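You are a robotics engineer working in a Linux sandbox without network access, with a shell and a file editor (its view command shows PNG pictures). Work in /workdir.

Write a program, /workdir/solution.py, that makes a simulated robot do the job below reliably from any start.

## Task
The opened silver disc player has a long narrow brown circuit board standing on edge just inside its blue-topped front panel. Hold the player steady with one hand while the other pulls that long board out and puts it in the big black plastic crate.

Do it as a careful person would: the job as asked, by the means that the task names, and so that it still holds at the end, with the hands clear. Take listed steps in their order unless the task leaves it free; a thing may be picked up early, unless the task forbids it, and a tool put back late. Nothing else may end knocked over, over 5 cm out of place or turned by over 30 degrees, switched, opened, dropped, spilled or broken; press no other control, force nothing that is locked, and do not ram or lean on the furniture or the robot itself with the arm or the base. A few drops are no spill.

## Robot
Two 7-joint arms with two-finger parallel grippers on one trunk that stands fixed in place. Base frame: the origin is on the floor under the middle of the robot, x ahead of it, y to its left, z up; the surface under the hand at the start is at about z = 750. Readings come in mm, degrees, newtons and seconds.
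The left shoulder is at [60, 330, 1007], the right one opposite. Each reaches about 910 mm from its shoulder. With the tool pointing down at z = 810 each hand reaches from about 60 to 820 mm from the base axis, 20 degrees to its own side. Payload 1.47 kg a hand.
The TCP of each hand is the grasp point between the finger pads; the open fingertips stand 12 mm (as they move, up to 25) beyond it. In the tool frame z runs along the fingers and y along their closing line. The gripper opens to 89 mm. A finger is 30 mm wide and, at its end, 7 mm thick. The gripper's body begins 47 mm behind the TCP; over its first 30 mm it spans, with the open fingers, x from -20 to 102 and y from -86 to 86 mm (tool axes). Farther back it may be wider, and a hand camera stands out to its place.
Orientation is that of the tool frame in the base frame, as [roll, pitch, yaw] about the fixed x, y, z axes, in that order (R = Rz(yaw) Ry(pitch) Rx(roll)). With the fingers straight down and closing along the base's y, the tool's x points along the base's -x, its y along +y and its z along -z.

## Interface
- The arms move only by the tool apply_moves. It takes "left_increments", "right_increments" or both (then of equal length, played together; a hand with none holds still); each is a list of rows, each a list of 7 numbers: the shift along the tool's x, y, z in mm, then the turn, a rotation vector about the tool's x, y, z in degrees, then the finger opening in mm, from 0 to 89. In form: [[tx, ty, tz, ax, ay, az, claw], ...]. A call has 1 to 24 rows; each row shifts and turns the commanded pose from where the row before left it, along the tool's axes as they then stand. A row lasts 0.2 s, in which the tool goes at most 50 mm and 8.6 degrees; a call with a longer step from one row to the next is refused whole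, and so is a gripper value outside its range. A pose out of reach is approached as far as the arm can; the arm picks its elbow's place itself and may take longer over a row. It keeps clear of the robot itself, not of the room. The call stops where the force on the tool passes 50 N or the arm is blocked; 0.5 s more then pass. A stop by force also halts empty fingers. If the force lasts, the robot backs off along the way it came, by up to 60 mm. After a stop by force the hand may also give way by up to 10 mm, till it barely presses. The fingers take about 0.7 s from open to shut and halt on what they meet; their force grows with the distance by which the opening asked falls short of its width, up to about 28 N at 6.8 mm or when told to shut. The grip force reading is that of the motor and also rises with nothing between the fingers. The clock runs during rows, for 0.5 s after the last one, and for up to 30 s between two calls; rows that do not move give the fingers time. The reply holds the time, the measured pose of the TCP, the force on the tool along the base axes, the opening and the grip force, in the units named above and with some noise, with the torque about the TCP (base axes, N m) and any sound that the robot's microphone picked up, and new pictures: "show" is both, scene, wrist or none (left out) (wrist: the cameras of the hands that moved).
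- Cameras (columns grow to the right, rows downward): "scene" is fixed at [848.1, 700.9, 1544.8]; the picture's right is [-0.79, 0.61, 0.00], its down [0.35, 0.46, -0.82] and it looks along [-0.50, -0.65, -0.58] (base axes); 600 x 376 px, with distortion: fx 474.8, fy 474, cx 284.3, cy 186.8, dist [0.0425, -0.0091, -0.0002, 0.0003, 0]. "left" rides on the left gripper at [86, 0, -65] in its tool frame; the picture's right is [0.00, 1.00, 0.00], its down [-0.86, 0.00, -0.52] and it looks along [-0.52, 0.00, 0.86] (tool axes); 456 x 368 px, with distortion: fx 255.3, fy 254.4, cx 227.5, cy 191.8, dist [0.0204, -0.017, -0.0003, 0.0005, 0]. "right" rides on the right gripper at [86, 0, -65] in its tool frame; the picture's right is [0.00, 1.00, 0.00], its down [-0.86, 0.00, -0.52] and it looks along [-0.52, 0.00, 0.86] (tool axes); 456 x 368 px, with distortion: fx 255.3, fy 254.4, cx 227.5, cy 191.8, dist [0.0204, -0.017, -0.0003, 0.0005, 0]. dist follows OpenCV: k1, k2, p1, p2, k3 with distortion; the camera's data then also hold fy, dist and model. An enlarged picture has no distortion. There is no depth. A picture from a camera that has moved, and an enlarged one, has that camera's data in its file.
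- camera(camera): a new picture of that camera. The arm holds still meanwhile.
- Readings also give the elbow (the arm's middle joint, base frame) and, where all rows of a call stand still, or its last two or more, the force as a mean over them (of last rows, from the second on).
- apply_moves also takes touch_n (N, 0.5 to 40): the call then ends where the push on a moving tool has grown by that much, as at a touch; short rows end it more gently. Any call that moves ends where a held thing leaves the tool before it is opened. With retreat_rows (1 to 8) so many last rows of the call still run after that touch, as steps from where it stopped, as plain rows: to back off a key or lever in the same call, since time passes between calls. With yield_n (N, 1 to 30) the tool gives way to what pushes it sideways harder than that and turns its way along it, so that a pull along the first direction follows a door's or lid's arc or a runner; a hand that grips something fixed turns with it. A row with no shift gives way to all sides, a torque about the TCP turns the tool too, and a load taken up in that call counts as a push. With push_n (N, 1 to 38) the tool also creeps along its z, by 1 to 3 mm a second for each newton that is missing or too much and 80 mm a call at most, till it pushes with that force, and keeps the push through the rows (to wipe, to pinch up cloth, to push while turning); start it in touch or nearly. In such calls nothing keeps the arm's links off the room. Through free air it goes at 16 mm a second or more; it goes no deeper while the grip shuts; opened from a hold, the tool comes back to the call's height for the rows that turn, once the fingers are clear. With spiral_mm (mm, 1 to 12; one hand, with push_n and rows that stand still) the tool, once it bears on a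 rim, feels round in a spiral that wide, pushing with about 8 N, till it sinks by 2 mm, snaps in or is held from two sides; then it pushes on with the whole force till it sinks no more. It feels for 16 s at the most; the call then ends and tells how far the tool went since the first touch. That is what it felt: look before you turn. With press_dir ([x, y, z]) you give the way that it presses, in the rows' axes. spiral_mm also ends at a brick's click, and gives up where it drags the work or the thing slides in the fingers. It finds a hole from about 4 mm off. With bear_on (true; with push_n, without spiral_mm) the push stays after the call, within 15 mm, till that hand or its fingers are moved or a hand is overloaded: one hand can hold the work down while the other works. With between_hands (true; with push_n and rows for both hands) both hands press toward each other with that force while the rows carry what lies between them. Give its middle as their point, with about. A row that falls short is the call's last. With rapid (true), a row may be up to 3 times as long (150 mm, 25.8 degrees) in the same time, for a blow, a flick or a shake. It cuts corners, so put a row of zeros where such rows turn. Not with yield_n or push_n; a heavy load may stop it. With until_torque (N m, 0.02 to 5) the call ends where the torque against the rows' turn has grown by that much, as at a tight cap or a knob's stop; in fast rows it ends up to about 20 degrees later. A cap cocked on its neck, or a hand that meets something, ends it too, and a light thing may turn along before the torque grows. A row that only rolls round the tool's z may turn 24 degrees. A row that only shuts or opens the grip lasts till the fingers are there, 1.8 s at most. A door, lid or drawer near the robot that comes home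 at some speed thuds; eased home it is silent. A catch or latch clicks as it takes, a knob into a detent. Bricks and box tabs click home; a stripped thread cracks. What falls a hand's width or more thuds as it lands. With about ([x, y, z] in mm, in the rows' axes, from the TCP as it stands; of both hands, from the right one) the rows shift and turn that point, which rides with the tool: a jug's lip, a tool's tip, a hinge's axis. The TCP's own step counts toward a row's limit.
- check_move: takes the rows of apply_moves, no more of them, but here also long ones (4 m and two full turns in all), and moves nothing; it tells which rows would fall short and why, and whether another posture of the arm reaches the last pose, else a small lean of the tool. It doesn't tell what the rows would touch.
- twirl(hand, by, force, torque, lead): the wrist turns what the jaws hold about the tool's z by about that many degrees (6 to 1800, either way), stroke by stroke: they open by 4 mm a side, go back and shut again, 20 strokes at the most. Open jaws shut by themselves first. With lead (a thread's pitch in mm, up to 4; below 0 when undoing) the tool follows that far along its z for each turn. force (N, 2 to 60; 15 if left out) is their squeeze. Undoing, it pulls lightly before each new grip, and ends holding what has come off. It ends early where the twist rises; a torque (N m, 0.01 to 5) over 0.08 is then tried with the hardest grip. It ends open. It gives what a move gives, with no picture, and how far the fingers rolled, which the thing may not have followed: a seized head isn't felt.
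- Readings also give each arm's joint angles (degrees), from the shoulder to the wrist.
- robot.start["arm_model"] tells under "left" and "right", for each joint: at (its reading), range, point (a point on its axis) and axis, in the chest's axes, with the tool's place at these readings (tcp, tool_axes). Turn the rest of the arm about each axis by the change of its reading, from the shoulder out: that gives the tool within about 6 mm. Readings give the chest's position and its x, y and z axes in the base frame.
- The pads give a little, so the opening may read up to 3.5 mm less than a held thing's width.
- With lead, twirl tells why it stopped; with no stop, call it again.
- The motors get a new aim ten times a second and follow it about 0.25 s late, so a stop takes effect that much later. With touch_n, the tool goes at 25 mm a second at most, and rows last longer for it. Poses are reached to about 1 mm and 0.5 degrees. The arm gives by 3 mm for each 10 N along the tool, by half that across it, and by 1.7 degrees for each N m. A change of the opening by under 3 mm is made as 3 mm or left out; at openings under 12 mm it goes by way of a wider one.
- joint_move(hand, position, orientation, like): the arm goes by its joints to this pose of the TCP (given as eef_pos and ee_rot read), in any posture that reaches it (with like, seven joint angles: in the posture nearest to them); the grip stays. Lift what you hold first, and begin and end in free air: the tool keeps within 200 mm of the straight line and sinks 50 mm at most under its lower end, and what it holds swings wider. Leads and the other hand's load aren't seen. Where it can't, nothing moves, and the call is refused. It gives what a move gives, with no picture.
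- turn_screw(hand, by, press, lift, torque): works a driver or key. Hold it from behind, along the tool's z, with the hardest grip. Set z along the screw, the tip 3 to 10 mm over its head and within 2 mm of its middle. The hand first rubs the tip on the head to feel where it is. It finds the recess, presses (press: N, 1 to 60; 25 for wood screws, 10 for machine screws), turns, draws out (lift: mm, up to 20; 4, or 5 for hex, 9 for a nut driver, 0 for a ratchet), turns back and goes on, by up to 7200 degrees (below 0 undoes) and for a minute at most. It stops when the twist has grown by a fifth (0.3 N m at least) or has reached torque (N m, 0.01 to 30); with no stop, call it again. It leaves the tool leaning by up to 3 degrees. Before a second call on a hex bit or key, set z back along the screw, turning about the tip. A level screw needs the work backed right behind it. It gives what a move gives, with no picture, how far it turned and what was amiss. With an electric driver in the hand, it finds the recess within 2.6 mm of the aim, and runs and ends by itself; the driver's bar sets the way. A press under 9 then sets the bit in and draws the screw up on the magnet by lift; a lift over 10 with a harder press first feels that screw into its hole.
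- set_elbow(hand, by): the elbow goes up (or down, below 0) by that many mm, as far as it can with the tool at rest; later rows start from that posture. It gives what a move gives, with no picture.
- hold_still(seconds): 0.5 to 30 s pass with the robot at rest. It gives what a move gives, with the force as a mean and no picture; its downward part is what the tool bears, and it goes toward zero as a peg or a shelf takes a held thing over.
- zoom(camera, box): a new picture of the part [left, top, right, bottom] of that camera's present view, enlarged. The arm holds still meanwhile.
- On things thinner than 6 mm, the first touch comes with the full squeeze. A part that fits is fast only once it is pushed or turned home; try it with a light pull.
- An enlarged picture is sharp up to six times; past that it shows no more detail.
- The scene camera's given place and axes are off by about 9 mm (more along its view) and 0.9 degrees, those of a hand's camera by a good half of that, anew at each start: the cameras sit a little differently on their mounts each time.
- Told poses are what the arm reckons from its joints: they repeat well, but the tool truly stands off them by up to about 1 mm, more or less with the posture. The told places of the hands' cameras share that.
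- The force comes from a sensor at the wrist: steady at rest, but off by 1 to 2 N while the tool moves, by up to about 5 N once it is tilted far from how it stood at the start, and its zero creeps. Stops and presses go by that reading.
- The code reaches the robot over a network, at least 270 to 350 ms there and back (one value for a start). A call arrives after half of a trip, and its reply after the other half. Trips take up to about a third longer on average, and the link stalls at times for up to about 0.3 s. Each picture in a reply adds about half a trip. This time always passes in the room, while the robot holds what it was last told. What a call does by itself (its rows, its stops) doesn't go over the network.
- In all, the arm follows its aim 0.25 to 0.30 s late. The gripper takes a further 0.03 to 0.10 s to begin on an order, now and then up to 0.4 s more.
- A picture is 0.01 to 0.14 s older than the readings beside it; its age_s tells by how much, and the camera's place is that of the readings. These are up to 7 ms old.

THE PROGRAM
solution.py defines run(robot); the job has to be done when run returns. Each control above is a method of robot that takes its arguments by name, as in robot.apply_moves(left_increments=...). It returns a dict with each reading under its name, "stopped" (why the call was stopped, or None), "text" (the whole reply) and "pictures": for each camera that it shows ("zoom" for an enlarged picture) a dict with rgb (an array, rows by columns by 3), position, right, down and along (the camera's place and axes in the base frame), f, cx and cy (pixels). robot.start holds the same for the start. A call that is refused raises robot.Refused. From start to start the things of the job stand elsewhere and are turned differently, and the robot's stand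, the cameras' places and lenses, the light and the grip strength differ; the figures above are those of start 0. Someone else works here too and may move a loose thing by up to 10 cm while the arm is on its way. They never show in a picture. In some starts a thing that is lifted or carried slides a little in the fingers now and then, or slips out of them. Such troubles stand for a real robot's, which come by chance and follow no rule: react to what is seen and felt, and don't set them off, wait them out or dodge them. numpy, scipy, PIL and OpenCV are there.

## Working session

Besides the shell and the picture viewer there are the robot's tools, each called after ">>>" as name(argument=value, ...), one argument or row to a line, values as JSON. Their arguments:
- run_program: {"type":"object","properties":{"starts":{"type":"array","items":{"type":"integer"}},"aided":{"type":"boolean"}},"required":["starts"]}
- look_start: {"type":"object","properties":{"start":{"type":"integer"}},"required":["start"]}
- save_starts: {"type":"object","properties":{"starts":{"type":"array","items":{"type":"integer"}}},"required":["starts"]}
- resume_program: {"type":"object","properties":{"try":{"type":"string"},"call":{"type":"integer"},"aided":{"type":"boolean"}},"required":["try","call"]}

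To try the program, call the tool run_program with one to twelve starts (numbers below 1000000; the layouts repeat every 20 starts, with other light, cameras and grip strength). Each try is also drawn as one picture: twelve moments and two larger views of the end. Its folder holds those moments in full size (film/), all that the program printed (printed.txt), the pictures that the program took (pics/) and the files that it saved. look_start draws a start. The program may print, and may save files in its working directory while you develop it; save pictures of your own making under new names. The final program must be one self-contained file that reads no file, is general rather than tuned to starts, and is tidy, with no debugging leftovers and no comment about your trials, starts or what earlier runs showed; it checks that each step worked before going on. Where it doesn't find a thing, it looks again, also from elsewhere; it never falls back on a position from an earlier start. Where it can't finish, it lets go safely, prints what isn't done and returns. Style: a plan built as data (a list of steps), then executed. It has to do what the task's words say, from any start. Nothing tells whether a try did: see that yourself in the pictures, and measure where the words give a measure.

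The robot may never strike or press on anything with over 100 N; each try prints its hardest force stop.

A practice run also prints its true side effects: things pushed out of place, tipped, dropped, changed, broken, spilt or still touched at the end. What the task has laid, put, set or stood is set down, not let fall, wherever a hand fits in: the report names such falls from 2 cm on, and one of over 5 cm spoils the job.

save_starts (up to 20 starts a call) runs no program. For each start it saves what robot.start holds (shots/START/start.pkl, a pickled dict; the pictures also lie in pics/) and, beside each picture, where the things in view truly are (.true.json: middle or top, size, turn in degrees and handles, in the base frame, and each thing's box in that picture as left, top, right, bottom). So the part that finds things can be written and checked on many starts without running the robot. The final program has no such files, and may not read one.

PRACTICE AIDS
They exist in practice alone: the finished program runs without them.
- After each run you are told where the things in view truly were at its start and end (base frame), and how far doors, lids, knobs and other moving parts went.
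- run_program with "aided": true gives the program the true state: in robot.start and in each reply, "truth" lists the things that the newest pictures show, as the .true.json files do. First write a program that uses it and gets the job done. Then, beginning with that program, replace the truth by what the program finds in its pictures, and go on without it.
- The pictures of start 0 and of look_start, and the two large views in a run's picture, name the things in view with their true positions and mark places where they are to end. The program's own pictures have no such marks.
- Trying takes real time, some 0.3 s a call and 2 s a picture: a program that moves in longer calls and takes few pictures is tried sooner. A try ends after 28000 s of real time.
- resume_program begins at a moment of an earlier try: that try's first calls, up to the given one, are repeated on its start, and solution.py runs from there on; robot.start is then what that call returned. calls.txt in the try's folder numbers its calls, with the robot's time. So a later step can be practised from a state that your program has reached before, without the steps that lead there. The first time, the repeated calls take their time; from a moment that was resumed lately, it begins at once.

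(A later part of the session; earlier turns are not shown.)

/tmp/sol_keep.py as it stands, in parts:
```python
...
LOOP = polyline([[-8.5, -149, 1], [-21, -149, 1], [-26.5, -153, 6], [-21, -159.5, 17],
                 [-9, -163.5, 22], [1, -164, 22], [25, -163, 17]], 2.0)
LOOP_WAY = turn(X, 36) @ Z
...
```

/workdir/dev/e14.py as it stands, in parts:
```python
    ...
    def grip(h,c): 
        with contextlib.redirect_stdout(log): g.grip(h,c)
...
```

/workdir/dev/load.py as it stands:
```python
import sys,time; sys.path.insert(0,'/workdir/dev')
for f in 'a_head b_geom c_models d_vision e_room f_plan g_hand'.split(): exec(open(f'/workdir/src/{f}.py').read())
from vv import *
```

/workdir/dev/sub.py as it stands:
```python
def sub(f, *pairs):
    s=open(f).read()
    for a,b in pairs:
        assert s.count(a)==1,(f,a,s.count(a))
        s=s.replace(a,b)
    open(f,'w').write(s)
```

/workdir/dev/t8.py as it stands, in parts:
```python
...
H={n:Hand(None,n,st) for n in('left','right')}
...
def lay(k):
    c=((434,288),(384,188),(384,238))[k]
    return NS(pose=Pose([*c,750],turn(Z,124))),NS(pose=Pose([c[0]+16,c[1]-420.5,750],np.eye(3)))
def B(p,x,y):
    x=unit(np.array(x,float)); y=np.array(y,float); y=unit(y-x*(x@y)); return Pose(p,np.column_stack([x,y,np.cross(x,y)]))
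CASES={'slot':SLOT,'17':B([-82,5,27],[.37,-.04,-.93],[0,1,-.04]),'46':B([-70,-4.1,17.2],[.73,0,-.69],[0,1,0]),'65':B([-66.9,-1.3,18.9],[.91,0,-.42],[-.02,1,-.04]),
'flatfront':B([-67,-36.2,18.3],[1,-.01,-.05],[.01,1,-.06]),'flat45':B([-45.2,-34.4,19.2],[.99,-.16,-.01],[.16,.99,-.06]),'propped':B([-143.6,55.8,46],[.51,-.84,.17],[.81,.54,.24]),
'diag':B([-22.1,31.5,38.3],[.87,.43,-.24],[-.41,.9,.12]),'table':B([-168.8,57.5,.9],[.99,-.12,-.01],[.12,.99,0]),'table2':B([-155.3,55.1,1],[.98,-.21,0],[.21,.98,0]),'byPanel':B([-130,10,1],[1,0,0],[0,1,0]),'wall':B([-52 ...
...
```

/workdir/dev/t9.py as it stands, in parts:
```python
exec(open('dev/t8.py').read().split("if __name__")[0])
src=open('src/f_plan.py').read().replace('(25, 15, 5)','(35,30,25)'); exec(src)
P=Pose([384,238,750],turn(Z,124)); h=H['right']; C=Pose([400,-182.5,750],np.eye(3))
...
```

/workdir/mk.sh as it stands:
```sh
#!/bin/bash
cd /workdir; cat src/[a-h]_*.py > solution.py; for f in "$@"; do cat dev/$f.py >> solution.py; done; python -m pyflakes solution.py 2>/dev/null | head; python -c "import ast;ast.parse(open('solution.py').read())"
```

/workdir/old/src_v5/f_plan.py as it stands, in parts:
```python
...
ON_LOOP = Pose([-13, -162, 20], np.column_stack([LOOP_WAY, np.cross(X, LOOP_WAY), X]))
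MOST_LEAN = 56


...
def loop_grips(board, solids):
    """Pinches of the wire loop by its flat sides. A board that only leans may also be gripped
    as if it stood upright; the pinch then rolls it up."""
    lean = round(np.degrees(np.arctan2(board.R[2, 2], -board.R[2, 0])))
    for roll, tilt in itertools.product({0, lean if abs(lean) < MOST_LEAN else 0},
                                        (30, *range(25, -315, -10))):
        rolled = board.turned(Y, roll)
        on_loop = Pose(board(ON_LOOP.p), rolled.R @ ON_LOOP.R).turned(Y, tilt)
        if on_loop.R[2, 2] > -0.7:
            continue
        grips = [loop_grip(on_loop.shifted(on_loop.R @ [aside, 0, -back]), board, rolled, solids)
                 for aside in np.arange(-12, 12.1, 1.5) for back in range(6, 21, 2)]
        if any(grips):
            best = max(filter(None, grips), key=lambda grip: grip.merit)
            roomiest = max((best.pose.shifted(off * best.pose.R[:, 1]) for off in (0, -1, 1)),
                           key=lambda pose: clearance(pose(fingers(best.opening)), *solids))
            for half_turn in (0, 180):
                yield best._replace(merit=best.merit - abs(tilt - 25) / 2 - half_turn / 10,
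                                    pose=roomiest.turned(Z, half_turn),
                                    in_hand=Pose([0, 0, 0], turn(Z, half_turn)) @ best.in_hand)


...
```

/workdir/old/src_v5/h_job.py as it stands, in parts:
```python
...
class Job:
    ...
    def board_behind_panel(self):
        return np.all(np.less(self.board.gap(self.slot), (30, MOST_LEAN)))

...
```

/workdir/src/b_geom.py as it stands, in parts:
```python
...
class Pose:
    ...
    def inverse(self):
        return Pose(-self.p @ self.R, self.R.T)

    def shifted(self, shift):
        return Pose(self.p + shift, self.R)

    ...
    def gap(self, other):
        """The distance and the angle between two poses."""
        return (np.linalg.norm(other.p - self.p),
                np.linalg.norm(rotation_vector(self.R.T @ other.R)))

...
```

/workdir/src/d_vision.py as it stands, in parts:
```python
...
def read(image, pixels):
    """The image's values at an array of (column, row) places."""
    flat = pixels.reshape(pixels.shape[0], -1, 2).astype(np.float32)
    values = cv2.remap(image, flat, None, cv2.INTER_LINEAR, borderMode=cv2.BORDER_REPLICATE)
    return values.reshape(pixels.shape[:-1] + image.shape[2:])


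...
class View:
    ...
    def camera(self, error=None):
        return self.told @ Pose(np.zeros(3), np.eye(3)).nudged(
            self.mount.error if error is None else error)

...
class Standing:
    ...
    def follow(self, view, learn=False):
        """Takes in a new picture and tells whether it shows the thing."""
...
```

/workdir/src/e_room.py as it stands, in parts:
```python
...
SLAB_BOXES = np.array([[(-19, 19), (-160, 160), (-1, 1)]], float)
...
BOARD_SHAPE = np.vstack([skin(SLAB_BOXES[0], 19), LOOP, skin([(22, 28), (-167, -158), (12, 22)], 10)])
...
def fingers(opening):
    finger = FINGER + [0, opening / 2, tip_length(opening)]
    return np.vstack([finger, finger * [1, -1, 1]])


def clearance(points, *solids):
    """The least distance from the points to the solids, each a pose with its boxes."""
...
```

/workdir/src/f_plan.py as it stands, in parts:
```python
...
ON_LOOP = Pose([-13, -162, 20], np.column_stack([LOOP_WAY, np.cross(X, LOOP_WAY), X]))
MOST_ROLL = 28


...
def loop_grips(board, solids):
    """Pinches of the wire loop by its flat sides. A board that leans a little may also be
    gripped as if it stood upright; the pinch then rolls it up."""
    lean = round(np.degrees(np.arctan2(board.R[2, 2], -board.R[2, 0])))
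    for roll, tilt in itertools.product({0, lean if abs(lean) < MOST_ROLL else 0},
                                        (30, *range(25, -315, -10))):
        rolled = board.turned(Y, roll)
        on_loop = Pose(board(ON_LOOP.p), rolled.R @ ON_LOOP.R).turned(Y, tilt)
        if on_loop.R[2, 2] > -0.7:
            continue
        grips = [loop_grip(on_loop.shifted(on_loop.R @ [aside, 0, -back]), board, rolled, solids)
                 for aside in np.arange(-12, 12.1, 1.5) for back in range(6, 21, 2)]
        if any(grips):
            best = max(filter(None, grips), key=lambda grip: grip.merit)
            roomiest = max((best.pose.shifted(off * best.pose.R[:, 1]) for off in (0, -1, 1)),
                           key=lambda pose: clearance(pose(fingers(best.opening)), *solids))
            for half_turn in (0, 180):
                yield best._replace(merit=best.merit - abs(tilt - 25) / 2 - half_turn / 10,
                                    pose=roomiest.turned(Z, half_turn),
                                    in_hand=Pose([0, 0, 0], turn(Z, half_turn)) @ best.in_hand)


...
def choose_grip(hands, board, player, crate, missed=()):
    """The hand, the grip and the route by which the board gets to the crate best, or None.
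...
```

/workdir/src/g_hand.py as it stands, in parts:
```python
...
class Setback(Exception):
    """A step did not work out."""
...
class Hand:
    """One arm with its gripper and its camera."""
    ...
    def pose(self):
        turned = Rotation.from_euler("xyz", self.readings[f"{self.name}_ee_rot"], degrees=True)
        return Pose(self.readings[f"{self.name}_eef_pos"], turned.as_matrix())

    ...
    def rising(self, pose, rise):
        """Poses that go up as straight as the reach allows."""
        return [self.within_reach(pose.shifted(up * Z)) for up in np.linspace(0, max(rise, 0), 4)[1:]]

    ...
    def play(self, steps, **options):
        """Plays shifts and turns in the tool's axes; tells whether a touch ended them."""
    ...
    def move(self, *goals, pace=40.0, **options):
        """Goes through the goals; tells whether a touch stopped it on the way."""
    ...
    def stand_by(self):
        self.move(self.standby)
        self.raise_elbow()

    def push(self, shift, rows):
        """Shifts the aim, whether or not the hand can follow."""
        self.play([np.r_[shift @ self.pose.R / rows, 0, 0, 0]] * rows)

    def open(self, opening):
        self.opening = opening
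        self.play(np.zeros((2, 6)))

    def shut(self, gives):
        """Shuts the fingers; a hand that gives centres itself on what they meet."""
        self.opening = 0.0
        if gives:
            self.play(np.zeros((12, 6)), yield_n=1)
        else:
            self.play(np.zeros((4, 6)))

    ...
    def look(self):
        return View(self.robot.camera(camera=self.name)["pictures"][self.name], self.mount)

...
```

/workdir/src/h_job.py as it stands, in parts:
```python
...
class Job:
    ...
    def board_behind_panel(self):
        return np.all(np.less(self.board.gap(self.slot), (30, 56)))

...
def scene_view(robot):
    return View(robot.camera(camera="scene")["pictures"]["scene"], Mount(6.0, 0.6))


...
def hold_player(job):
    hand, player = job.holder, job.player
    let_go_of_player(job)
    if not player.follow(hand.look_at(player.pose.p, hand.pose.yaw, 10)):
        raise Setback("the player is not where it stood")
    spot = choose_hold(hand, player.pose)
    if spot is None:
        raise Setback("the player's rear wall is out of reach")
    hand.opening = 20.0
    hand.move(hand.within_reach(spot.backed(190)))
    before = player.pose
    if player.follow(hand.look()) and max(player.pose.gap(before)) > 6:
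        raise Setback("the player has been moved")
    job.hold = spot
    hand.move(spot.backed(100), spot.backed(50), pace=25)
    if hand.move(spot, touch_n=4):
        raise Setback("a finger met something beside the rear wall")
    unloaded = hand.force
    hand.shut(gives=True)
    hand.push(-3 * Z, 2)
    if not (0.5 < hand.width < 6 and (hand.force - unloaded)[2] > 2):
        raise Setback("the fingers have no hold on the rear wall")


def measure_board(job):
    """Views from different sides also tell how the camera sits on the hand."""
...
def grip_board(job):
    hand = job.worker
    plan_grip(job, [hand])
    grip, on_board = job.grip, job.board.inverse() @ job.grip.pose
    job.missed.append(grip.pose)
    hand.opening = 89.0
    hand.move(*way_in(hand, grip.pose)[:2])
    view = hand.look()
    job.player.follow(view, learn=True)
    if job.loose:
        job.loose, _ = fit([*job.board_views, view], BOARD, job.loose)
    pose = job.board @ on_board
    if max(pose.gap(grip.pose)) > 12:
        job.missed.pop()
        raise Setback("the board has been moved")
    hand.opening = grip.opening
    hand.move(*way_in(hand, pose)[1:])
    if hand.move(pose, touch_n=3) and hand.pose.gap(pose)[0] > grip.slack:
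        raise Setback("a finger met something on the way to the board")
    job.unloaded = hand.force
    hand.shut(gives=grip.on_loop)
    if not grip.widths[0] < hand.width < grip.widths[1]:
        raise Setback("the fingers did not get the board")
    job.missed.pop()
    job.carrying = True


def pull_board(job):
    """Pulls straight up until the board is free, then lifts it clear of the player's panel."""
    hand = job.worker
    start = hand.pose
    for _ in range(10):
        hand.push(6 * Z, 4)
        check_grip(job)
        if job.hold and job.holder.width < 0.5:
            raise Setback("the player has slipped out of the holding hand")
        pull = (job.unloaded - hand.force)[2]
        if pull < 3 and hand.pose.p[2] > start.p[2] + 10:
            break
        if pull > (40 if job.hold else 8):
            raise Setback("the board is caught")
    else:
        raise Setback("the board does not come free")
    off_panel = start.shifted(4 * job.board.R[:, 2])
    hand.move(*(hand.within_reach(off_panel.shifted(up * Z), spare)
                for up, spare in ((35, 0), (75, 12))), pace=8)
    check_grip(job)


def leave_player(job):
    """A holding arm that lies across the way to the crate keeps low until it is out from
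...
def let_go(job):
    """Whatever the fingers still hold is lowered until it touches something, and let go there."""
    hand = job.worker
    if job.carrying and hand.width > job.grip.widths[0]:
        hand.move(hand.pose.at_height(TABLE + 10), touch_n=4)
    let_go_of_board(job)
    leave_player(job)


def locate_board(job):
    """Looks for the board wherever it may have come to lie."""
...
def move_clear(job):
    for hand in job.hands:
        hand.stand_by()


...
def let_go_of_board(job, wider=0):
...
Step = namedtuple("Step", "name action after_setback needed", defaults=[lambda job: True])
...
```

>>> resume_program(
  try="037_start9",
  call=85,
  aided=true,
)

```text
start 9: the program ran to its end; ended at 202 s after 5 calls; force stops 0; side effects: disc player was pushed out of place; disc player is still touched; front board is still touched; picture: runs/038_start9/film.png
truly, at the start (base frame, mm): opened disc player middle [384.0, 188.0, 778.0], turned 124.0 degrees; long front panel board middle [433.0, 130.0, 781.0], turned 124.0 degrees; plastic crate middle [400.0, -233.0, 835.0], turned 180.0 degrees
truly, at the end (base frame, mm): opened disc player middle [386.0, 191.0, 804.0], turned 124.0 degrees; long front panel board middle [426.0, 140.0, 809.0], turned 132.0 degrees; plastic crate middle [400.0, -233.0, 835.0], turned 180.0 degrees; white loom plug middle [282.0, 181.0, 779.0], turned 124.0 degrees; power supply board middle [475.0, 263.0, 815.0], turned 124.0 degrees; green logic board middle [286.0, 130.0, 774.0], turned 124.0 degrees; red wiring loom middle [338.0, 251.0, 792.0]; adapter cover middle [672.0, 66.0, 787.0], turned 85.0 degrees; wall adapter middle [665.0, 59.0, 761.0], turned 85.0 degrees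; video tape mechanism middle [733.0, 452.0, 807.0], turned 99.0 degrees; tied cable bundle middle [390.0, 480.0, 756.0], turned 115.0 degrees; slim hard drive middle [906.0, 129.0, 788.0], turned -133.0 degrees; video recorder chassis middle [863.0, 472.0, 874.0], turned 99.0 degrees; medium transformer middle [630.0, -180.0, 774.0], turned 105.0 degrees
truly, parts that move: fan rotor turns from 0 (shut) to 360 (open) degrees: 0 at the start, 0 to 0 on the way, 0 at the end
{'left_eef_pos': [561.5, 229.0, 866.5], 'left_force': [-4.5, -0.1, -8.7], 'left_moment': [-0.04, -0.33, -0.51], 'right_force': [0.9, 0.1, 5.0]}
opened disc player [386.0, 191.0, 804.0] 124.0 9
long front panel board [426.0, 140.0, 809.0] 132.0 42
plastic crate [400.0, -233.0, 835.0] 180.0 0
white loom plug [282.0, 181.0, 779.0] 124.0 9
power supply board [475.0, 263.0, 815.0] 124.0 9
green logic board [286.0, 130.0, 774.0] 124.0 9
red wiring loom [338.0, 251.0, 792.0] None None
adapter cover [672.0, 66.0, 787.0] 85.0 0
wall adapter [665.0, 59.0, 761.0] 85.0 0
video tape mechanism [733.0, 452.0, 807.0] 99.0 0
tied cable bundle [390.0, 480.0, 756.0] 115.0 0
slim hard drive [906.0, 129.0, 788.0] -133.0 0
video recorder chassis [863.0, 472.0, 874.0] 99.0 35
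medium transformer [630.0, -180.0, 774.0] 105.0 0
```

```bash
cd /workdir && python - <<'EOF'
import glob,re
seen=set()
for f in sorted(glob.glob('runs/0[23]*/log.txt')):
    L=open(f).read().split('\n'); st=f.split('start')[1][:-8]
    if st in seen: continue
    for i,l in enumerate(L):
        if 'board [' in l: break
        if l.startswith('pull the'):
            def s(l): 
                m=re.match(r' *[0-9.]+ (\w) .*?\[ *([-0-9. ]+)\].*F \[([-0-9. ]+)\] w ([0-9.]+)',l); return m and (float(m.group(2).split()[2]),float(m.group(3).split()[2]))
            z0=[s(x) for x in L[i-3:i] if s(x)][-1][0]; o=[]
            for x in L[i+1:i+12]:
                if not s(x): break
                o.append(f'{s(x)[0]-z0:.0f}:{-s(x)[1]:.0f}')
            print(st,' '.join(o),end=' || '); seen.add(st); break
EOF
echo; grep -n -E "y(ield)" runs/036_start1/log.txt | cut -c1-60; grep -A6 -E "^grip the" runs/036_start1/log.txt | grep touch_n | cut -c1-70; sed -n 72,80p runs/036_start1/calls.txt
```

```text
0 6:-0 12:1 74:1 || 1 6:0 13:0 70:-0 || 14 0:6 12:0 75:0 || 18 2:8 11:0 74:-0 || 2 1:9 12:0 76:0 || 3 2:9 12:0 74:0 || 4 0:5 12:0 73:0 || 5 1:9 13:0 51:0 || 6 6:1 11:0 75:0 || 7 0:7 13:1 74:0 || 29 5:2 12:0 74:1 || 30 1:7 12:0 75:0 || 31 0:6 11:0 76:0 || 40 7:0 12:1 76:1 || 20 4:1 11:1 75:1 || 8 7:0 13:0 75:0 || 10 3:2 12:0 75:0 || 9 0:7 12:0 49:1 49:0 49:-0 || 
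24:    55.9 l 12 {'yield_n': 1} [431.  341.9 793.3] [ 179.9 
36:    83.8 r 12 {'yield_n': 1} [558.2 226.2 804.7] [178.7 -
77:   149.9 l 12 {'yield_n': 1} [430.4 342.1 793.8] [ 179.9 
91:   181.8 r 12 {'yield_n': 1} [555.4 233.2 810.3] [-176.9 
    80.2 r 2 {'touch_n': 3} [556.7 226.9 804.9] [179.9 -25.   88.1] F 
   178.1 r 2 {'touch_n': 3} [555.8 232.5 803.9] [179.7 -29.7  88.1] F 
   292.6 r 2 {'touch_n': 3} [393.1 186.3 819.8] [-176.8    1.4  143.3]
72 175.5 s apply_moves
73 178.1 s apply_moves
74 181.8 s apply_moves
75 183.4 s apply_moves
76 185.0 s apply_moves
77 187.9 s apply_moves
78 190.5 s apply_moves
79 191.0 s camera
80 194.6 s apply_moves
```

```bash
cd /workdir && grep -il -E "pull|peak" runs/0[01]*/printed.txt | head -30 | tr '\n' ' '; grep -h -i -E "pull|peak" runs/006_*/printed.txt runs/009_*/printed.txt | cut -c1-120 | head -24; grep -h -E "^ +[0-9.]+ [lr] 2 +\[" runs/032_start*/log.txt | grep " w 2.0" | cut -c1-110
```

```text
runs/010_start14/printed.txt runs/010_start15/printed.txt runs/010_start17/printed.txt runs/010_start18/printed.txt runs/010_start19/printed.txt runs/010_start22/printed.txt runs/010_start23/printed.txt runs/010_start24/printed.txt runs/018_start18/printed.txt runs/019_start0/printed.txt     50.0 l 2  [431.2 342.3 793.2] [-179.9   -0.1 -145.9] F [-4.   0.8  8.8] w 2.0 J47 149.1 -150.2  
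    50.1 l 2  [431.5 391.2 792.5] [ 179.6    0.2 -146. ] F [-7.4 -1.2 14.2] w 2.0 J47 147.7 -143.5  
    53.8 l 2  [429.8 340.4 791.5] [ 179.7   -0.3 -146. ] F [-9.   1.  16.1] w 2.0 J47 148.5 -134.8  
```

```bash
cd /workdir && for r in 006_start{0,1,3,4,5,6,7,9} 009_start{10,11,12,13,14,15,16,17}; do echo -n "$r: "; cat runs/$r/printed.txt runs/$r/log.txt 2>/dev/null | grep -o -E "F \[[-0-9., ]+\]" | awk -F'[ ,\\]]+' '{v=$4+0; if(v<m)m=v} END{print m}'; done | tr '\n' ' '; echo; grep -n -E "touch_n|yield_n|push_n|pull" runs/006_start1/solution.py | head -12
```

```text
006_start0: -1.4 006_start1: -0.6 006_start3: -0.6 006_start4:  006_start5: -1.1 006_start6: -0.8 006_start7: -0.4 006_start9:  009_start10: -1 009_start11: -1.1 009_start12: -1.5 009_start13: -0.6 009_start14: -0.4 009_start15: -0.5 009_start16: -0.8 009_start17: -0.3 
78:        g.go('left',P(10,0,765),RL,touch_n=4)
79:        g.last=robot.apply_moves(left_increments=[[0,0,0,0,0,0,0]]*10,push_n=30,bear_on=True)
84:    g.go('right',p,R,touch_n=4)
```

```bash
cd /workdir && cat > dev/x2.py <<'EOF'

def _pull(job):
    hand=job.worker; z0=hand.pose.p[2]; o=[]
    for i in range(22):
        hand.push(1.2*Z,1); f=(job.unloaded-hand.force)[2]; o.append(f'{hand.pose.p[2]-z0:.0f}:{f:.0f}')
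        if f<1.5 and hand.pose.p[2]>z0+6: break
    print(hand.name,' '.join(o),'holder',job.holder.force)
def _pull2(job):
    hand=job.worker; z0=hand.pose.p[2]; o=[]
    for i in range(12):
        hand.push((4+1.5*i)*Z if 0 else 2*Z,1); f=(job.unloaded-hand.force)[2]; o.append(f'{hand.pose.p[2]-z0:.0f}:{f:.0f}')
        if f<1.5 and hand.pose.p[2]>z0+6: break
    print(hand.name,' '.join(o),'holder',job.holder.force)
PLAN=PLAN[:5]+[Step('p',_pull2,'p')]
def find_things(job):
    views = [scene_view(job.robot)] + [hand.look() for hand in job.hands]
    for thing, view in itertools.product((job.player, job.crate), views): thing.follow(view)
    move_clear(job)
PLAN[0]=PLAN[0]._replace(action=find_things)
EOF
./mk.sh x2
```

```text
(no output)
```

>>> run_program(
  starts=[60,80,100,120,140,160,3,5],
  aided=true,
)

```text
start 60: the program ran to its end; ended at 74 s after 28 calls; force stops 0; side effects: disc player is still touched; front board is still touched; picture: runs/039_start60/film.png
truly, at the start (base frame, mm): opened disc player middle [434.0, 288.0, 778.0], turned 124.0 degrees; long front panel board middle [483.0, 230.0, 781.0], turned 124.0 degrees; plastic crate middle [450.0, -132.0, 835.0], turned -180.0 degrees; white loom plug middle [327.0, 277.0, 770.0], turned 124.0 degrees; red wiring loom middle [384.0, 349.0, 772.0]; green logic board middle [330.0, 226.0, 766.0], turned 124.0 degrees; power supply board middle [524.0, 360.0, 772.0], turned 124.0 degrees
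truly, at the end (base frame, mm): opened disc player middle [434.0, 288.0, 778.0], turned 124.0 degrees; long front panel board middle [482.0, 232.0, 790.0], turned 123.0 degrees; plastic crate middle [450.0, -132.0, 835.0], turned -180.0 degrees; white loom plug middle [327.0, 277.0, 770.0], turned 124.0 degrees; power supply board middle [523.0, 361.0, 772.0], turned 124.0 degrees; green logic board middle [331.0, 226.0, 766.0], turned 124.0 degrees; red wiring loom middle [384.0, 349.0, 772.0]; adapter cover middle [722.0, 166.0, 787.0], turned 85.0 degrees; wall adapter middle [715.0, 159.0, 761.0], turned 85.0 degrees; video tape mechanism middle [783.0, 552.0, 807.0], turned 99.0 degrees; tied cable bundle middle [440.0, 580.0, 756.0], turned 115.0 degrees; video recorder chassis middle [913.0, 572.0, 874.0], turned 99.0 degrees; medium transformer middle [680.0, -80.0, 774.0], turned 105.0 degrees
truly, parts that move: fan rotor turns from 0 (shut) to 360 (open) degrees: 0 at the start, 0 to 0 on the way, 0 at the end
left 0:4 2:6 6:1 8:0 holder [-0.6 -1.8  4.4]
Done: the board lies in the crate.

start 80: the program ran to its end; ended at 71 s after 27 calls; force stops 0; side effects: disc player is still touched; front board is still touched; picture: runs/039_start80/film.png
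truly, at the start (base frame, mm): opened disc player middle [434.0, 288.0, 778.0], turned 124.0 degrees; long front panel board middle [483.0, 230.0, 781.0], turned 124.0 degrees; plastic crate middle [450.0, -132.0, 835.0], turned -180.0 degrees
truly, at the end (base frame, mm): opened disc player middle [434.0, 288.0, 778.0], turned 124.0 degrees; long front panel board middle [483.0, 231.0, 788.0], turned 124.0 degrees; plastic crate middle [450.0, -132.0, 835.0], turned -180.0 degrees; white loom plug middle [328.0, 277.0, 770.0], turned 124.0 degrees; power supply board middle [524.0, 360.0, 772.0], turned 124.0 degrees; green logic board middle [331.0, 226.0, 766.0], turned 124.0 degrees; red wiring loom middle [385.0, 349.0, 772.0]; adapter cover middle [722.0, 166.0, 787.0], turned 85.0 degrees; wall adapter middle [715.0, 159.0, 761.0], turned 85.0 degrees; video tape mechanism middle [783.0, 552.0, 807.0], turned 99.0 degrees; medium transformer middle [680.0, -80.0, 774.0], turned 105.0 degrees
truly, parts that move: fan rotor turns from 0 (shut) to 360 (open) degrees: 0 at the start, 0 to 0 on the way, 0 at the end
left 0:4 2:5 6:0 holder [-0.7 -2.2  4.4]
Done: the board lies in the crate.

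start 100: the program ran to its end; ended at 71 s after 29 calls; force stops 0; side effects: disc player is still touched; front board is still touched; picture: runs/039_start100/film.png
truly, at the start (base frame, mm): opened disc player middle [434.0, 288.0, 778.0], turned 124.0 degrees; long front panel board middle [483.0, 230.0, 781.0], turned 124.0 degrees; plastic crate middle [450.0, -132.0, 835.0], turned -180.0 degrees
truly, at the end (base frame, mm): opened disc player middle [434.0, 289.0, 778.0], turned 124.0 degrees; long front panel board middle [482.0, 233.0, 791.0], turned 123.0 degrees; plastic crate middle [450.0, -132.0, 835.0], turned -180.0 degrees; white loom plug middle [328.0, 278.0, 770.0], turned 124.0 degrees; power supply board middle [524.0, 362.0, 772.0], turned 124.0 degrees; green logic board middle [331.0, 227.0, 766.0], turned 124.0 degrees; red wiring loom middle [384.0, 349.0, 772.0]; adapter cover middle [722.0, 166.0, 787.0], turned 85.0 degrees; wall adapter middle [715.0, 159.0, 761.0], turned 85.0 degrees; video tape mechanism middle [783.0, 552.0, 807.0], turned 99.0 degrees; tied cable bundle middle [440.0, 580.0, 756.0], turned 115.0 degrees; slim hard drive middle [956.0, 229.0, 788.0], turned -133.0 degrees; disc loader frame middle [971.0, 234.0, 765.0], turned -133.0 degrees; video recorder chassis middle [913.0, 572.0, 874.0], turned 99.0 degrees; medium transformer middle [680.0, -80.0, 774.0], turned 105.0 degrees; recorder main board middle [917.0, 569.0, 867.0], turned 99.0 degrees
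truly, parts that move: fan rotor turns from 0 (shut) to 360 (open) degrees: 0 at the start, 0 to 0 on the way, 0 at the end
left 0:2 2:6 3:7 6:7 9:0 holder [-0.9 -0.4  4.2]
Done: the board lies in the crate.

start 120: the program ran to its end; ended at 76 s after 28 calls; force stops 0; side effects: disc player is still touched; front board is still touched; picture: runs/039_start120/film.png
truly, at the start (base frame, mm): opened disc player middle [434.0, 288.0, 778.0], turned 124.0 degrees; long front panel board middle [483.0, 230.0, 781.0], turned 124.0 degrees; plastic crate middle [450.0, -132.0, 835.0], turned -180.0 degrees; white loom plug middle [327.0, 277.0, 770.0], turned 124.0 degrees
truly, at the end (base frame, mm): opened disc player middle [434.0, 289.0, 778.0], turned 124.0 degrees; long front panel board middle [481.0, 232.0, 789.0], turned 123.0 degrees; plastic crate middle [450.0, -132.0, 835.0], turned -180.0 degrees; white loom plug middle [327.0, 278.0, 770.0], turned 124.0 degrees; power supply board middle [524.0, 361.0, 772.0], turned 124.0 degrees; green logic board middle [331.0, 227.0, 766.0], turned 124.0 degrees; red wiring loom middle [384.0, 349.0, 772.0]; adapter cover middle [722.0, 166.0, 787.0], turned 85.0 degrees; wall adapter middle [715.0, 159.0, 761.0], turned 85.0 degrees; video tape mechanism middle [783.0, 552.0, 807.0], turned 99.0 degrees; tied cable bundle middle [440.0, 580.0, 756.0], turned 115.0 degrees; medium transformer middle [680.0, -80.0, 774.0], turned 105.0 degrees
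truly, parts that move: fan rotor turns from 0 (shut) to 360 (open) degrees: 0 at the start, 0 to 0 on the way, 0 at the end
left 0:2 2:6 5:1 8:0 holder [-0.5 -1.9  4.5]
Done: the board lies in the crate.

start 140: the program ran to its end; ended at 75 s after 29 calls; force stops 0; side effects: disc player is still touched; front board is still touched; picture: runs/039_start140/film.png
truly, at the start (base frame, mm): opened disc player middle [434.0, 288.0, 778.0], turned 124.0 degrees; long front panel board middle [483.0, 230.0, 781.0], turned 124.0 degrees; plastic crate middle [450.0, -133.0, 835.0], turned 180.0 degrees; white loom plug middle [328.0, 277.0, 770.0], turned 124.0 degrees; green logic board middle [331.0, 226.0, 766.0], turned 124.0 degrees
truly, at the end (base frame, mm): opened disc player middle [434.0, 289.0, 778.0], turned 124.0 degrees; long front panel board middle [480.0, 233.0, 792.0], turned 123.0 degrees; plastic crate middle [450.0, -133.0, 835.0], turned 180.0 degrees; white loom plug middle [328.0, 278.0, 770.0], turned 124.0 degrees; power supply board middle [524.0, 361.0, 772.0], turned 124.0 degrees; green logic board middle [331.0, 227.0, 766.0], turned 124.0 degrees; red wiring loom middle [385.0, 349.0, 772.0]; adapter cover middle [722.0, 166.0, 787.0], turned 85.0 degrees; wall adapter middle [715.0, 159.0, 761.0], turned 85.0 degrees; video tape mechanism middle [783.0, 552.0, 807.0], turned 99.0 degrees; tied cable bundle middle [440.0, 580.0, 756.0], turned 115.0 degrees; slim hard drive middle [956.0, 229.0, 788.0], turned -133.0 degrees; video recorder chassis middle [913.0, 572.0, 874.0], turned 99.0 degrees; medium transformer middle [680.0, -80.0, 774.0], turned 105.0 degrees; recorder main board middle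 [917.0, 568.0, 867.0], turned 99.0 degrees
truly, parts that move: fan rotor turns from 0 (shut) to 360 (open) degrees: 0 at the start, 0 to 0 on the way, 0 at the end
left 0:4 2:6 5:7 7:7 10:0 holder [-0.1 -0.4  4.1]
Done: the board lies in the crate.

start 160: the program ran to its end; ended at 71 s after 28 calls; force stops 0; side effects: disc player is still touched; front board is still touched; picture: runs/039_start160/film.png
truly, at the start (base frame, mm): opened disc player middle [434.0, 288.0, 778.0], turned 124.0 degrees; long front panel board middle [483.0, 230.0, 781.0], turned 124.0 degrees; plastic crate middle [450.0, -132.0, 835.0], turned -180.0 degrees
truly, at the end (base frame, mm): opened disc player middle [431.0, 292.0, 778.0], turned 123.0 degrees; long front panel board middle [480.0, 234.0, 790.0], turned 123.0 degrees; plastic crate middle [450.0, -132.0, 835.0], turned -180.0 degrees; white loom plug middle [325.0, 282.0, 770.0], turned 123.0 degrees; power supply board middle [522.0, 363.0, 772.0], turned 123.0 degrees; green logic board middle [328.0, 231.0, 766.0], turned 123.0 degrees; red wiring loom middle [383.0, 352.0, 772.0]; adapter cover middle [722.0, 166.0, 787.0], turned 85.0 degrees; wall adapter middle [715.0, 159.0, 761.0], turned 85.0 degrees; video tape mechanism middle [783.0, 552.0, 807.0], turned 99.0 degrees; tied cable bundle middle [440.0, 580.0, 756.0], turned 115.0 degrees; medium transformer middle [680.0, -80.0, 774.0], turned 105.0 degrees
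truly, parts that move: fan rotor turns from 0 (shut) to 360 (open) degrees: 0 at the start, 0 to 0 on the way, 0 at the end
left 0:4 3:0 5:1 7:1 holder [-0.9 -1.2  4. ]
Done: the board lies in the crate.

start 3: the program ran to its end; ended at 69 s after 27 calls; force stops 0; side effects: disc player is still touched; front board is still touched; picture: runs/039_start3/film.png
truly, at the start (base frame, mm): opened disc player middle [384.0, 188.0, 778.0], turned 124.0 degrees; long front panel board middle [433.0, 130.0, 781.0], turned 124.0 degrees; plastic crate middle [400.0, -232.0, 835.0], turned -180.0 degrees
truly, at the end (base frame, mm): opened disc player middle [384.0, 188.0, 778.0], turned 124.0 degrees; long front panel board middle [431.0, 132.0, 790.0], turned 123.0 degrees; plastic crate middle [400.0, -232.0, 835.0], turned -180.0 degrees; power supply board middle [474.0, 261.0, 772.0], turned 124.0 degrees; red wiring loom middle [334.0, 249.0, 772.0]; tied cable bundle middle [390.0, 480.0, 756.0], turned 115.0 degrees; adapter cover middle [672.0, 66.0, 787.0], turned 85.0 degrees; wall adapter middle [665.0, 59.0, 761.0], turned 85.0 degrees; green logic board middle [281.0, 127.0, 766.0], turned 124.0 degrees; video tape mechanism middle [733.0, 452.0, 807.0], turned 99.0 degrees; slim hard drive middle [906.0, 129.0, 788.0], turned -133.0 degrees; disc loader frame middle [921.0, 134.0, 765.0], turned -133.0 degrees; video recorder chassis middle [863.0, 472.0, 874.0], turned 99.0 degrees; medium transformer middle [630.0, -180.0, 774.0], turned 105.0 degrees; recorder main board middle [867.0, 469.0, 867.0], turned 99.0 degrees
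truly, parts that move: fan rotor turns from 0 (shut) to 360 (open) degrees: 0 at the start, 0 to 0 on the way, 0 at the end
right 0:3 1:3 6:0 holder [-3.3 -0.2  7.3]
Done: the board lies in the crate.

start 5: the program ran to its end; ended at 71 s after 29 calls; force stops 0; side effects: disc player is still touched; front board is still touched; picture: runs/039_start5/film.png
truly, at the start (base frame, mm): opened disc player middle [384.0, 188.0, 778.0], turned 124.0 degrees; long front panel board middle [433.0, 130.0, 781.0], turned 124.0 degrees; plastic crate middle [400.0, -233.0, 835.0], turned 180.0 degrees; white loom plug middle [278.0, 177.0, 770.0], turned 124.0 degrees; red wiring loom middle [334.0, 249.0, 772.0]; green logic board middle [281.0, 126.0, 766.0], turned 124.0 degrees; power supply board middle [474.0, 260.0, 772.0], turned 124.0 degrees
truly, at the end (base frame, mm): opened disc player middle [383.0, 188.0, 778.0], turned 124.0 degrees; long front panel board middle [430.0, 134.0, 794.0], turned 122.0 degrees; plastic crate middle [400.0, -233.0, 835.0], turned 180.0 degrees; power supply board middle [473.0, 260.0, 772.0], turned 124.0 degrees; red wiring loom middle [334.0, 249.0, 772.0]; tied cable bundle middle [390.0, 480.0, 756.0], turned 115.0 degrees; adapter cover middle [672.0, 66.0, 787.0], turned 85.0 degrees; wall adapter middle [665.0, 59.0, 761.0], turned 85.0 degrees; green logic board middle [280.0, 127.0, 766.0], turned 124.0 degrees; video tape mechanism middle [733.0, 452.0, 807.0], turned 99.0 degrees; slim hard drive middle [906.0, 129.0, 788.0], turned -133.0 degrees; disc loader frame middle [921.0, 133.0, 765.0], turned -133.0 degrees; video recorder chassis middle [863.0, 472.0, 874.0], turned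 99.0 degrees; medium transformer middle [630.0, -180.0, 774.0], turned 105.0 degrees; recorder main board middle [867.0, 468.0, 867.0], turned 99.0 degrees
truly, parts that move: fan rotor turns from 0 (shut) to 360 (open) degrees: 0 at the start, 0 to 0 on the way, 0 at the end
right 0:2 0:7 6:2 8:2 10:1 holder [-1.5  0.2  5.2]
Done: the board lies in the crate.
```

```bash
cd /workdir && python - <<'EOF'
s=open('dev/x2.py').read()
a=s.index('def _pull(job)'); b=s.index('PLAN=PLAN[:5]')
s=s[:a]+'''def _tr(job):
    T=job.robot.camera(camera='scene').get('truth') or []; T=T['things'] if isinstance(T,dict) else T
    T2=job.robot.camera(camera=job.worker.name).get('truth') or []; T2=T2['things'] if isinstance(T2,dict) else T2
    d={t['name']:t['centre'][2] for t in T+T2}
    return '/'.join(str(round(d.get(k,z)-z)) if k in d else '?' for k,z in (('opened disc player',778),('power supply board',772),('long front panel board',781)))
def _pull2(job):
    hand=job.worker; z0=hand.pose.p[2]; o=[]
    for i in range(12):
        hand.push(2*Z,1); f=(job.unloaded-hand.force)[2]; o.append(f'{hand.pose.p[2]-z0:.0f}:{f:.1f}({_tr(job)})')
        if f<1.5 and hand.pose.p[2]>z0+6: break
    print(hand.name,' '.join(o),'holder',job.holder.force)
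'''+s[b:]
open('dev/x2.py','w').write(s)
EOF
./mk.sh x2
```

```text
(no output)
```

>>> run_program(
  starts=[140,5,2],
  aided=true,
)

```text
start 140: the program ran to its end; ended at 76 s after 36 calls; force stops 0; side effects: disc player is still touched; front board is still touched; picture: runs/040_start140/film.png
truly, at the start (base frame, mm): opened disc player middle [434.0, 288.0, 778.0], turned 124.0 degrees; long front panel board middle [483.0, 230.0, 781.0], turned 124.0 degrees; plastic crate middle [450.0, -133.0, 835.0], turned 180.0 degrees; white loom plug middle [328.0, 277.0, 770.0], turned 124.0 degrees; green logic board middle [331.0, 226.0, 766.0], turned 124.0 degrees
truly, at the end (base frame, mm): opened disc player middle [434.0, 289.0, 778.0], turned 124.0 degrees; long front panel board middle [482.0, 231.0, 790.0], turned 123.0 degrees; plastic crate middle [450.0, -133.0, 835.0], turned 180.0 degrees; white loom plug middle [328.0, 278.0, 770.0], turned 124.0 degrees; power supply board middle [524.0, 361.0, 772.0], turned 124.0 degrees; green logic board middle [331.0, 227.0, 766.0], turned 124.0 degrees; red wiring loom middle [385.0, 349.0, 772.0]; adapter cover middle [722.0, 166.0, 787.0], turned 85.0 degrees; wall adapter middle [715.0, 159.0, 761.0], turned 85.0 degrees; video tape mechanism middle [783.0, 552.0, 807.0], turned 99.0 degrees; tied cable bundle middle [440.0, 580.0, 756.0], turned 115.0 degrees; slim hard drive middle [956.0, 229.0, 788.0], turned -133.0 degrees; video recorder chassis middle [913.0, 572.0, 874.0], turned 99.0 degrees; medium transformer middle [680.0, -80.0, 774.0], turned 105.0 degrees; recorder main board middle [917.0, 568.0, 867.0], turned 99.0 degrees
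truly, parts that move: fan rotor turns from 0 (shut) to 360 (open) degrees: 0 at the start, 0 to 0 on the way, 0 at the end
left 0:4.2(0/0/1) 2:6.0(1/2/2) 4:7.0(0/0/7) 8:0.8(0/0/9) holder [-0.3 -1.8  4.1]
Done: the board lies in the crate.

start 5: the program ran to its end; ended at 73 s after 36 calls; force stops 0; side effects: disc player is still touched; front board is still touched; picture: runs/040_start5/film.png
truly, at the start (base frame, mm): opened disc player middle [384.0, 188.0, 778.0], turned 124.0 degrees; long front panel board middle [433.0, 130.0, 781.0], turned 124.0 degrees; plastic crate middle [400.0, -233.0, 835.0], turned 180.0 degrees; white loom plug middle [278.0, 177.0, 770.0], turned 124.0 degrees; red wiring loom middle [334.0, 249.0, 772.0]; green logic board middle [281.0, 126.0, 766.0], turned 124.0 degrees; power supply board middle [474.0, 260.0, 772.0], turned 124.0 degrees
truly, at the end (base frame, mm): opened disc player middle [384.0, 188.0, 778.0], turned 124.0 degrees; long front panel board middle [429.0, 135.0, 792.0], turned 122.0 degrees; plastic crate middle [400.0, -233.0, 835.0], turned 180.0 degrees; power supply board middle [474.0, 260.0, 772.0], turned 124.0 degrees; red wiring loom middle [334.0, 249.0, 772.0]; tied cable bundle middle [390.0, 480.0, 756.0], turned 115.0 degrees; adapter cover middle [672.0, 66.0, 787.0], turned 85.0 degrees; wall adapter middle [665.0, 59.0, 761.0], turned 85.0 degrees; green logic board middle [281.0, 127.0, 766.0], turned 124.0 degrees; video tape mechanism middle [733.0, 452.0, 807.0], turned 99.0 degrees; slim hard drive middle [906.0, 129.0, 788.0], turned -133.0 degrees; disc loader frame middle [921.0, 133.0, 765.0], turned -133.0 degrees; video recorder chassis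 middle [863.0, 472.0, 874.0], turned 99.0 degrees; medium transformer middle [630.0, -180.0, 774.0], turned 105.0 degrees; recorder main board middle [867.0, 468.0, 867.0], turned 99.0 degrees
truly, parts that move: fan rotor turns from 0 (shut) to 360 (open) degrees: 0 at the start, 0 to 0 on the way, 0 at the end
right 0:3.3(0/0/0) 0:7.9(0/0/13) 6:0.7(0/0/9) 8:0.2(0/0/11) holder [-0.9  0.9  3. ]
Done: the board lies in the crate.

start 2: the program ran to its end; ended at 67 s after 33 calls; force stops 0; side effects: disc player is still touched; front board is still touched; picture: runs/040_start2/film.png
truly, at the start (base frame, mm): opened disc player middle [384.0, 238.0, 778.0], turned 124.0 degrees; long front panel board middle [433.0, 180.0, 781.0], turned 124.0 degrees; plastic crate middle [400.0, -182.0, 835.0], turned -180.0 degrees
truly, at the end (base frame, mm): opened disc player middle [384.0, 238.0, 778.0], turned 124.0 degrees; long front panel board middle [431.0, 182.0, 790.0], turned 123.0 degrees; plastic crate middle [400.0, -182.0, 835.0], turned -180.0 degrees; power supply board middle [474.0, 310.0, 772.0], turned 124.0 degrees; red wiring loom middle [334.0, 299.0, 772.0]; tied cable bundle middle [390.0, 530.0, 756.0], turned 115.0 degrees; adapter cover middle [672.0, 116.0, 787.0], turned 85.0 degrees; white loom plug middle [278.0, 227.0, 770.0], turned 124.0 degrees; green logic board middle [281.0, 176.0, 766.0], turned 124.0 degrees; video tape mechanism middle [733.0, 502.0, 807.0], turned 99.0 degrees; slim hard drive middle [906.0, 179.0, 788.0], turned -133.0 degrees; disc loader frame middle [921.0, 184.0, 765.0], turned -133.0 degrees; video recorder chassis middle [863.0, 522.0, 874.0], turned 99.0 degrees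; medium transformer middle [630.0, -130.0, 774.0], turned 105.0 degrees
truly, parts that move: fan rotor turns from 0 (shut) to 360 (open) degrees: 0 at the start, 0 to 0 on the way, 0 at the end
right 0:2.3(0/0/0) 4:0.9(0/0/7) 7:0.5(0/0/9) holder [-2.8 -0.3  5.9]
Done: the board lies in the crate.
```

```bash
cd /workdir && python - <<'EOF'
exec(open('/workdir/dev/sub.py').read())
sub('src/f_plan.py',
("MOST_ROLL = 28\n","MOST_LEAN = 56\n"),
("""A board that leans a little may also be
    gripped as if it stood upright; the pinch then rolls it up.""","""A board that only leans may also be gripped
    as if it stood upright; the pinch then rolls it up."""),
("abs(lean) < MOST_ROLL","abs(lean) < MOST_LEAN"))
sub('src/h_job.py',("(30, 56)","(30, MOST_LEAN)"),
("""    hand.shut(gives=True)
    hand.push(-3 * Z, 2)
    if not (0.5 < hand.width < 6 and (hand.force - unloaded)[2] > 2):
        raise Setback("the fingers have no hold on the rear wall")
""","""    hand.shut(gives=True)
    if not 0.5 < hand.width < 6:
        raise Setback("the fingers have no hold on the rear wall")
    hand.play(np.zeros((8, 6)), push_n=20, bear_on=True)
    if (hand.force - unloaded)[2] < 10:
        raise Setback("the hand does not bear on the player")
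"""),
("""    hand.shut(gives=grip.on_loop)
""","""    rolls_board = (grip.pose @ grip.in_hand).gap(job.board)[1] > 15
    hand.shut(gives=grip.on_loop and not rolls_board)
"""),
("""    start = hand.pose
    for _ in range(10):
""","""    start = hand.pose
    for steps_left in reversed(range(8)):
"""),
("""        pull = (job.unloaded - hand.force)[2]
        if pull < 3 and hand.pose.p[2] > start.p[2] + 10:
            break
        if pull > (40 if job.hold else 8):
            raise Setback("the board is caught")
    else:
        raise Setback("the board does not come free")
""","""        pull, rise = (job.unloaded - hand.force)[2], hand.pose.p[2] - start.p[2]
        if pull < 3 and rise > 10:
            break
        if pull > (40 if job.hold else 8) or rise > 20 or not steps_left:
            hand.move(start, pace=3)
            job.missed.append(job.grip.pose)
            raise Setback("the board is caught")
"""),
("""    let_go_of_board(job)
    leave_player(job)
""","""    let_go_of_board(job)
    if job.hold:
        hand.stand_by()
    leave_player(job)
"""))
EOF
cat > dev/x1.py <<'EOF'

def run(robot):
    r=dict(robot.start); r['arm_model']={'left': {'point': [[60, 330, 0]]}, 'right': {'point': [[60, -330, 0]]}}
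    r.setdefault('chest position', [0, 0, 1007]); r.setdefault('chest axes', np.eye(3))
    np.set_printoptions(precision=1,suppress=True)
    h=Hand(robot,'left' if r['left_gripper_width']>5 else 'right',r); h.opening=h.width
    def tr():
        T=robot.camera(camera=h.name).get('truth') or []; T=T['things'] if isinstance(T,dict) else T
        T2=robot.camera(camera='scene').get('truth') or []; T2=T2['things'] if isinstance(T2,dict) else T2
        b=[t for t in T+T2 if 'panel b' in t['name']][:1]
        print(h.pose.p,h.force,h.width,[(t['centre'],t['yaw'],t['tilt'],t['size']) for t in b])
    tr(); h.shut(gives=False); tr()
    h.push(6*Z,4); h.push(6*Z,4); tr()
    h.move(h.pose.shifted(65*Z),pace=8); tr()
    h.move(*h.rising(h.pose,140),pace=20); tr()
    h.move(h.pose.shifted(-200*Y),pace=25); tr()
EOF
./mk.sh x1
```

```text
(no output)
```

>>> resume_program(
  try="036_start1",
  call=73,
  aided=true,
)

```text
start 1: the program ran to its end; ended at 197 s after 18 calls; force stops 0; side effects: disc player is still touched; front board is still touched; front board does not stay where it was left; picture: runs/041_start1/film.png
truly, at the start (base frame, mm): opened disc player middle [384.0, 188.0, 778.0], turned 124.0 degrees; long front panel board middle [433.0, 130.0, 781.0], turned 124.0 degrees; plastic crate middle [400.0, -233.0, 835.0], turned 180.0 degrees; medium transformer middle [630.0, -180.0, 774.0], turned 105.0 degrees; red wiring loom middle [334.0, 249.0, 772.0]
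truly, at the end (base frame, mm): opened disc player middle [383.0, 189.0, 778.0], turned 124.0 degrees; long front panel board middle [418.0, -19.0, 931.0], turned 124.0 degrees; plastic crate middle [400.0, -233.0, 835.0], turned -180.0 degrees; power supply board middle [473.0, 261.0, 772.0], turned 124.0 degrees; red wiring loom middle [334.0, 249.0, 772.0]; tied cable bundle middle [390.0, 480.0, 756.0], turned 115.0 degrees; white loom plug middle [277.0, 178.0, 770.0], turned 124.0 degrees; adapter cover middle [672.0, 66.0, 787.0], turned 85.0 degrees; green logic board middle [280.0, 127.0, 766.0], turned 124.0 degrees; wall adapter middle [665.0, 59.0, 761.0], turned 85.0 degrees; video tape mechanism middle [733.0, 452.0, 807.0], turned 99.0 degrees; medium transformer middle [630.0, -180.0, 774.0], turned 105.0 degrees; small transformer middle [660.0, -280.0, 767.0], turned 70.0 degrees; kitchen scale middle [850.0, -120.0, 759.0], turned 93.0 degrees; slim hard drive middle [906.0, 129.0, 788.0], turned -133.0 degrees; video recorder chassis middle [863.0, 472.0, 874.0], turned 99.0 degrees
truly, parts that move: fan rotor turns from 0 (shut) to 360 (open) degrees: 0 at the start, 0 to 0 on the way, 0 at the end
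[555.7 232.6 804. ] [-0.3 -0.2  0. ] 22.4 [([427.0, 141.0, 775.0], 124.0, 46, [25.0, 327.0, 56.0])]
[556.1 233.3 809.7] [0.2 0.1 5.7] 6.5 [([423.0, 144.0, 777.0], 121.0, 23, [25.0, 327.0, 56.0])]
[555.3 232.  815.9] [-0.2 -0.7  0.4] 4.4 [([421.0, 143.0, 780.0], 120.0, 14, [25.0, 327.0, 56.0])]
[555.8 231.  880.4] [-0.4 -0.3 -0.5] 4.1 [([426.0, 137.0, 836.0], 123.0, 14, [25.0, 327.0, 56.0])]
[ 555.8  231.  1020.3] [-0.4 -0.3 -0.3] 4.1 [([440.0, 123.0, 963.0], 131.0, 16, [25.0, 327.0, 56.0])]
[ 556.    30.6 1020.5] [-0.3 -0.1 -0.3] 4.1 [([418.0, -19.0, 931.0], 124.0, 45, [25.0, 327.0, 56.0])]
```

```bash
cd /workdir && cat > dev/t22.py <<'EOF'
import sys; args=sys.argv[1:]; sys.argv=sys.argv[:1]
__name__='x'; exec(open('/workdir/dev/t8.py').read())
np.set_printoptions(precision=1,suppress=True)
CASES['46b']=B([-70.4,-6.7,19.1],[.72,0,-.69],[0,1,0.01])
for tag in args:
    P,C=lay(1); b=P.pose@CASES[tag]
    h,g,r=choose_grip([H['right']],b,P,C); held=g.pose@g.in_hand
    x,y,zz=g.in_hand(LOOP).T; cv=np.minimum(15-abs(x),25-zz)
    ib=g.in_hand.inverse(); q=P.pose.inverse()@held
    print(tag,'m',round(g.merit),'op',round(g.opening),'tool in board',ib.p,'tilt',round(np.degrees(np.arctan2(ib.R[:,2]@LOOP_WAY,ib.R[:,2]@X))),'slab room held',round(clearance(fingers(5),(g.in_hand,SLAB_BOXES)),1),'held in player',q.p,'lowest',round(q(BOARD_SHAPE)[:,2].min(),1),'x range',q(BOARD_SHAPE)[:,0].min().round(1),q(BOARD_SHAPE)[:,0].max().round(1))
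    print('    cover',cv[cv>-3].round().astype(int),'y',y[cv>-3].round().astype(int))
EOF
python dev/t22.py slot 17 46 46b h36
```

```text
slot m 166 op 14 tool in board [ -25.2 -163.8   21.9] tilt 25 slab room held 5.1 held in player [-86.4  -3.2  31. ] lowest 3.0 x range -87.4 -64.4
    cover [-3 -1  0  1  3  4  5  7  7  8  8  8  8  8  8  7  7  5  3  2  0 -2] y [ 1  1  0  0  0  0  0  0 -1 -1  0  0  0  0  0  0  0  0  0  0  0  0]
17 m 192 op 18 tool in board [ -23.5 -163.6   22.5] tilt 25 slab room held 4.6 held in player [-87.1   6.1  33.5] lowest 7.7 x range -88.4 -65.2
    cover [-2 -1  1  2  3  5  6  7  8  8  8  8  8  8  8  8  7  6  5  3  2  0 -2] y [1 1 1 1 0 0 0 0 0 0 0 0 0 0 0 0 0 0 0 1 1 1 1]
46 m 158 op 21 tool in board [ -26.3 -162.3   21.6] tilt 25 slab room held 4.5 held in player [-83.8  -4.1  29.2] lowest 1.0 x range -84.9 -61.7
    cover [-2 -1  1  2  3  5  6  7  8  8  8  8  8  8  9  7  6  4  2  0 -2] y [2 2 1 1 1 1 1 1 0 1 1 1 1 1 1 1 1 1 1 1 1]
46b m 186 op 22 tool in board [ -22.4 -164.1   23.2] tilt 25 slab room held 5.0 held in player [-82.   -7.5  32.4] lowest 3.6 x range -83.9 -60.7
    cover [-3 -1  0  2  3  4  5  7  7  8  8  8  8  8  8  7  7  6  5  4  3  1  0 -2] y [1 1 1 1 1 0 0 0 0 0 0 0 0 0 0 0 0 0 1 1 1 1 1 1]
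h36 m 189 op 21 tool in board [ -21.3 -164.5   23.5] tilt 25 slab room held 5.2 held in player [-84.6  28.9  54.9] lowest 12.4 x range -85.8 -62.8
    cover [-3 -1  0  2  3  4  6  7  8  8  8  8  8  8  8  8  7  6  5  4  3  2  1 -1 -2] y [1 1 1 1 0 0 0 0 0 0 0 0 0 0 0 0 0 0 0 0 1 1 1 1 1]
```

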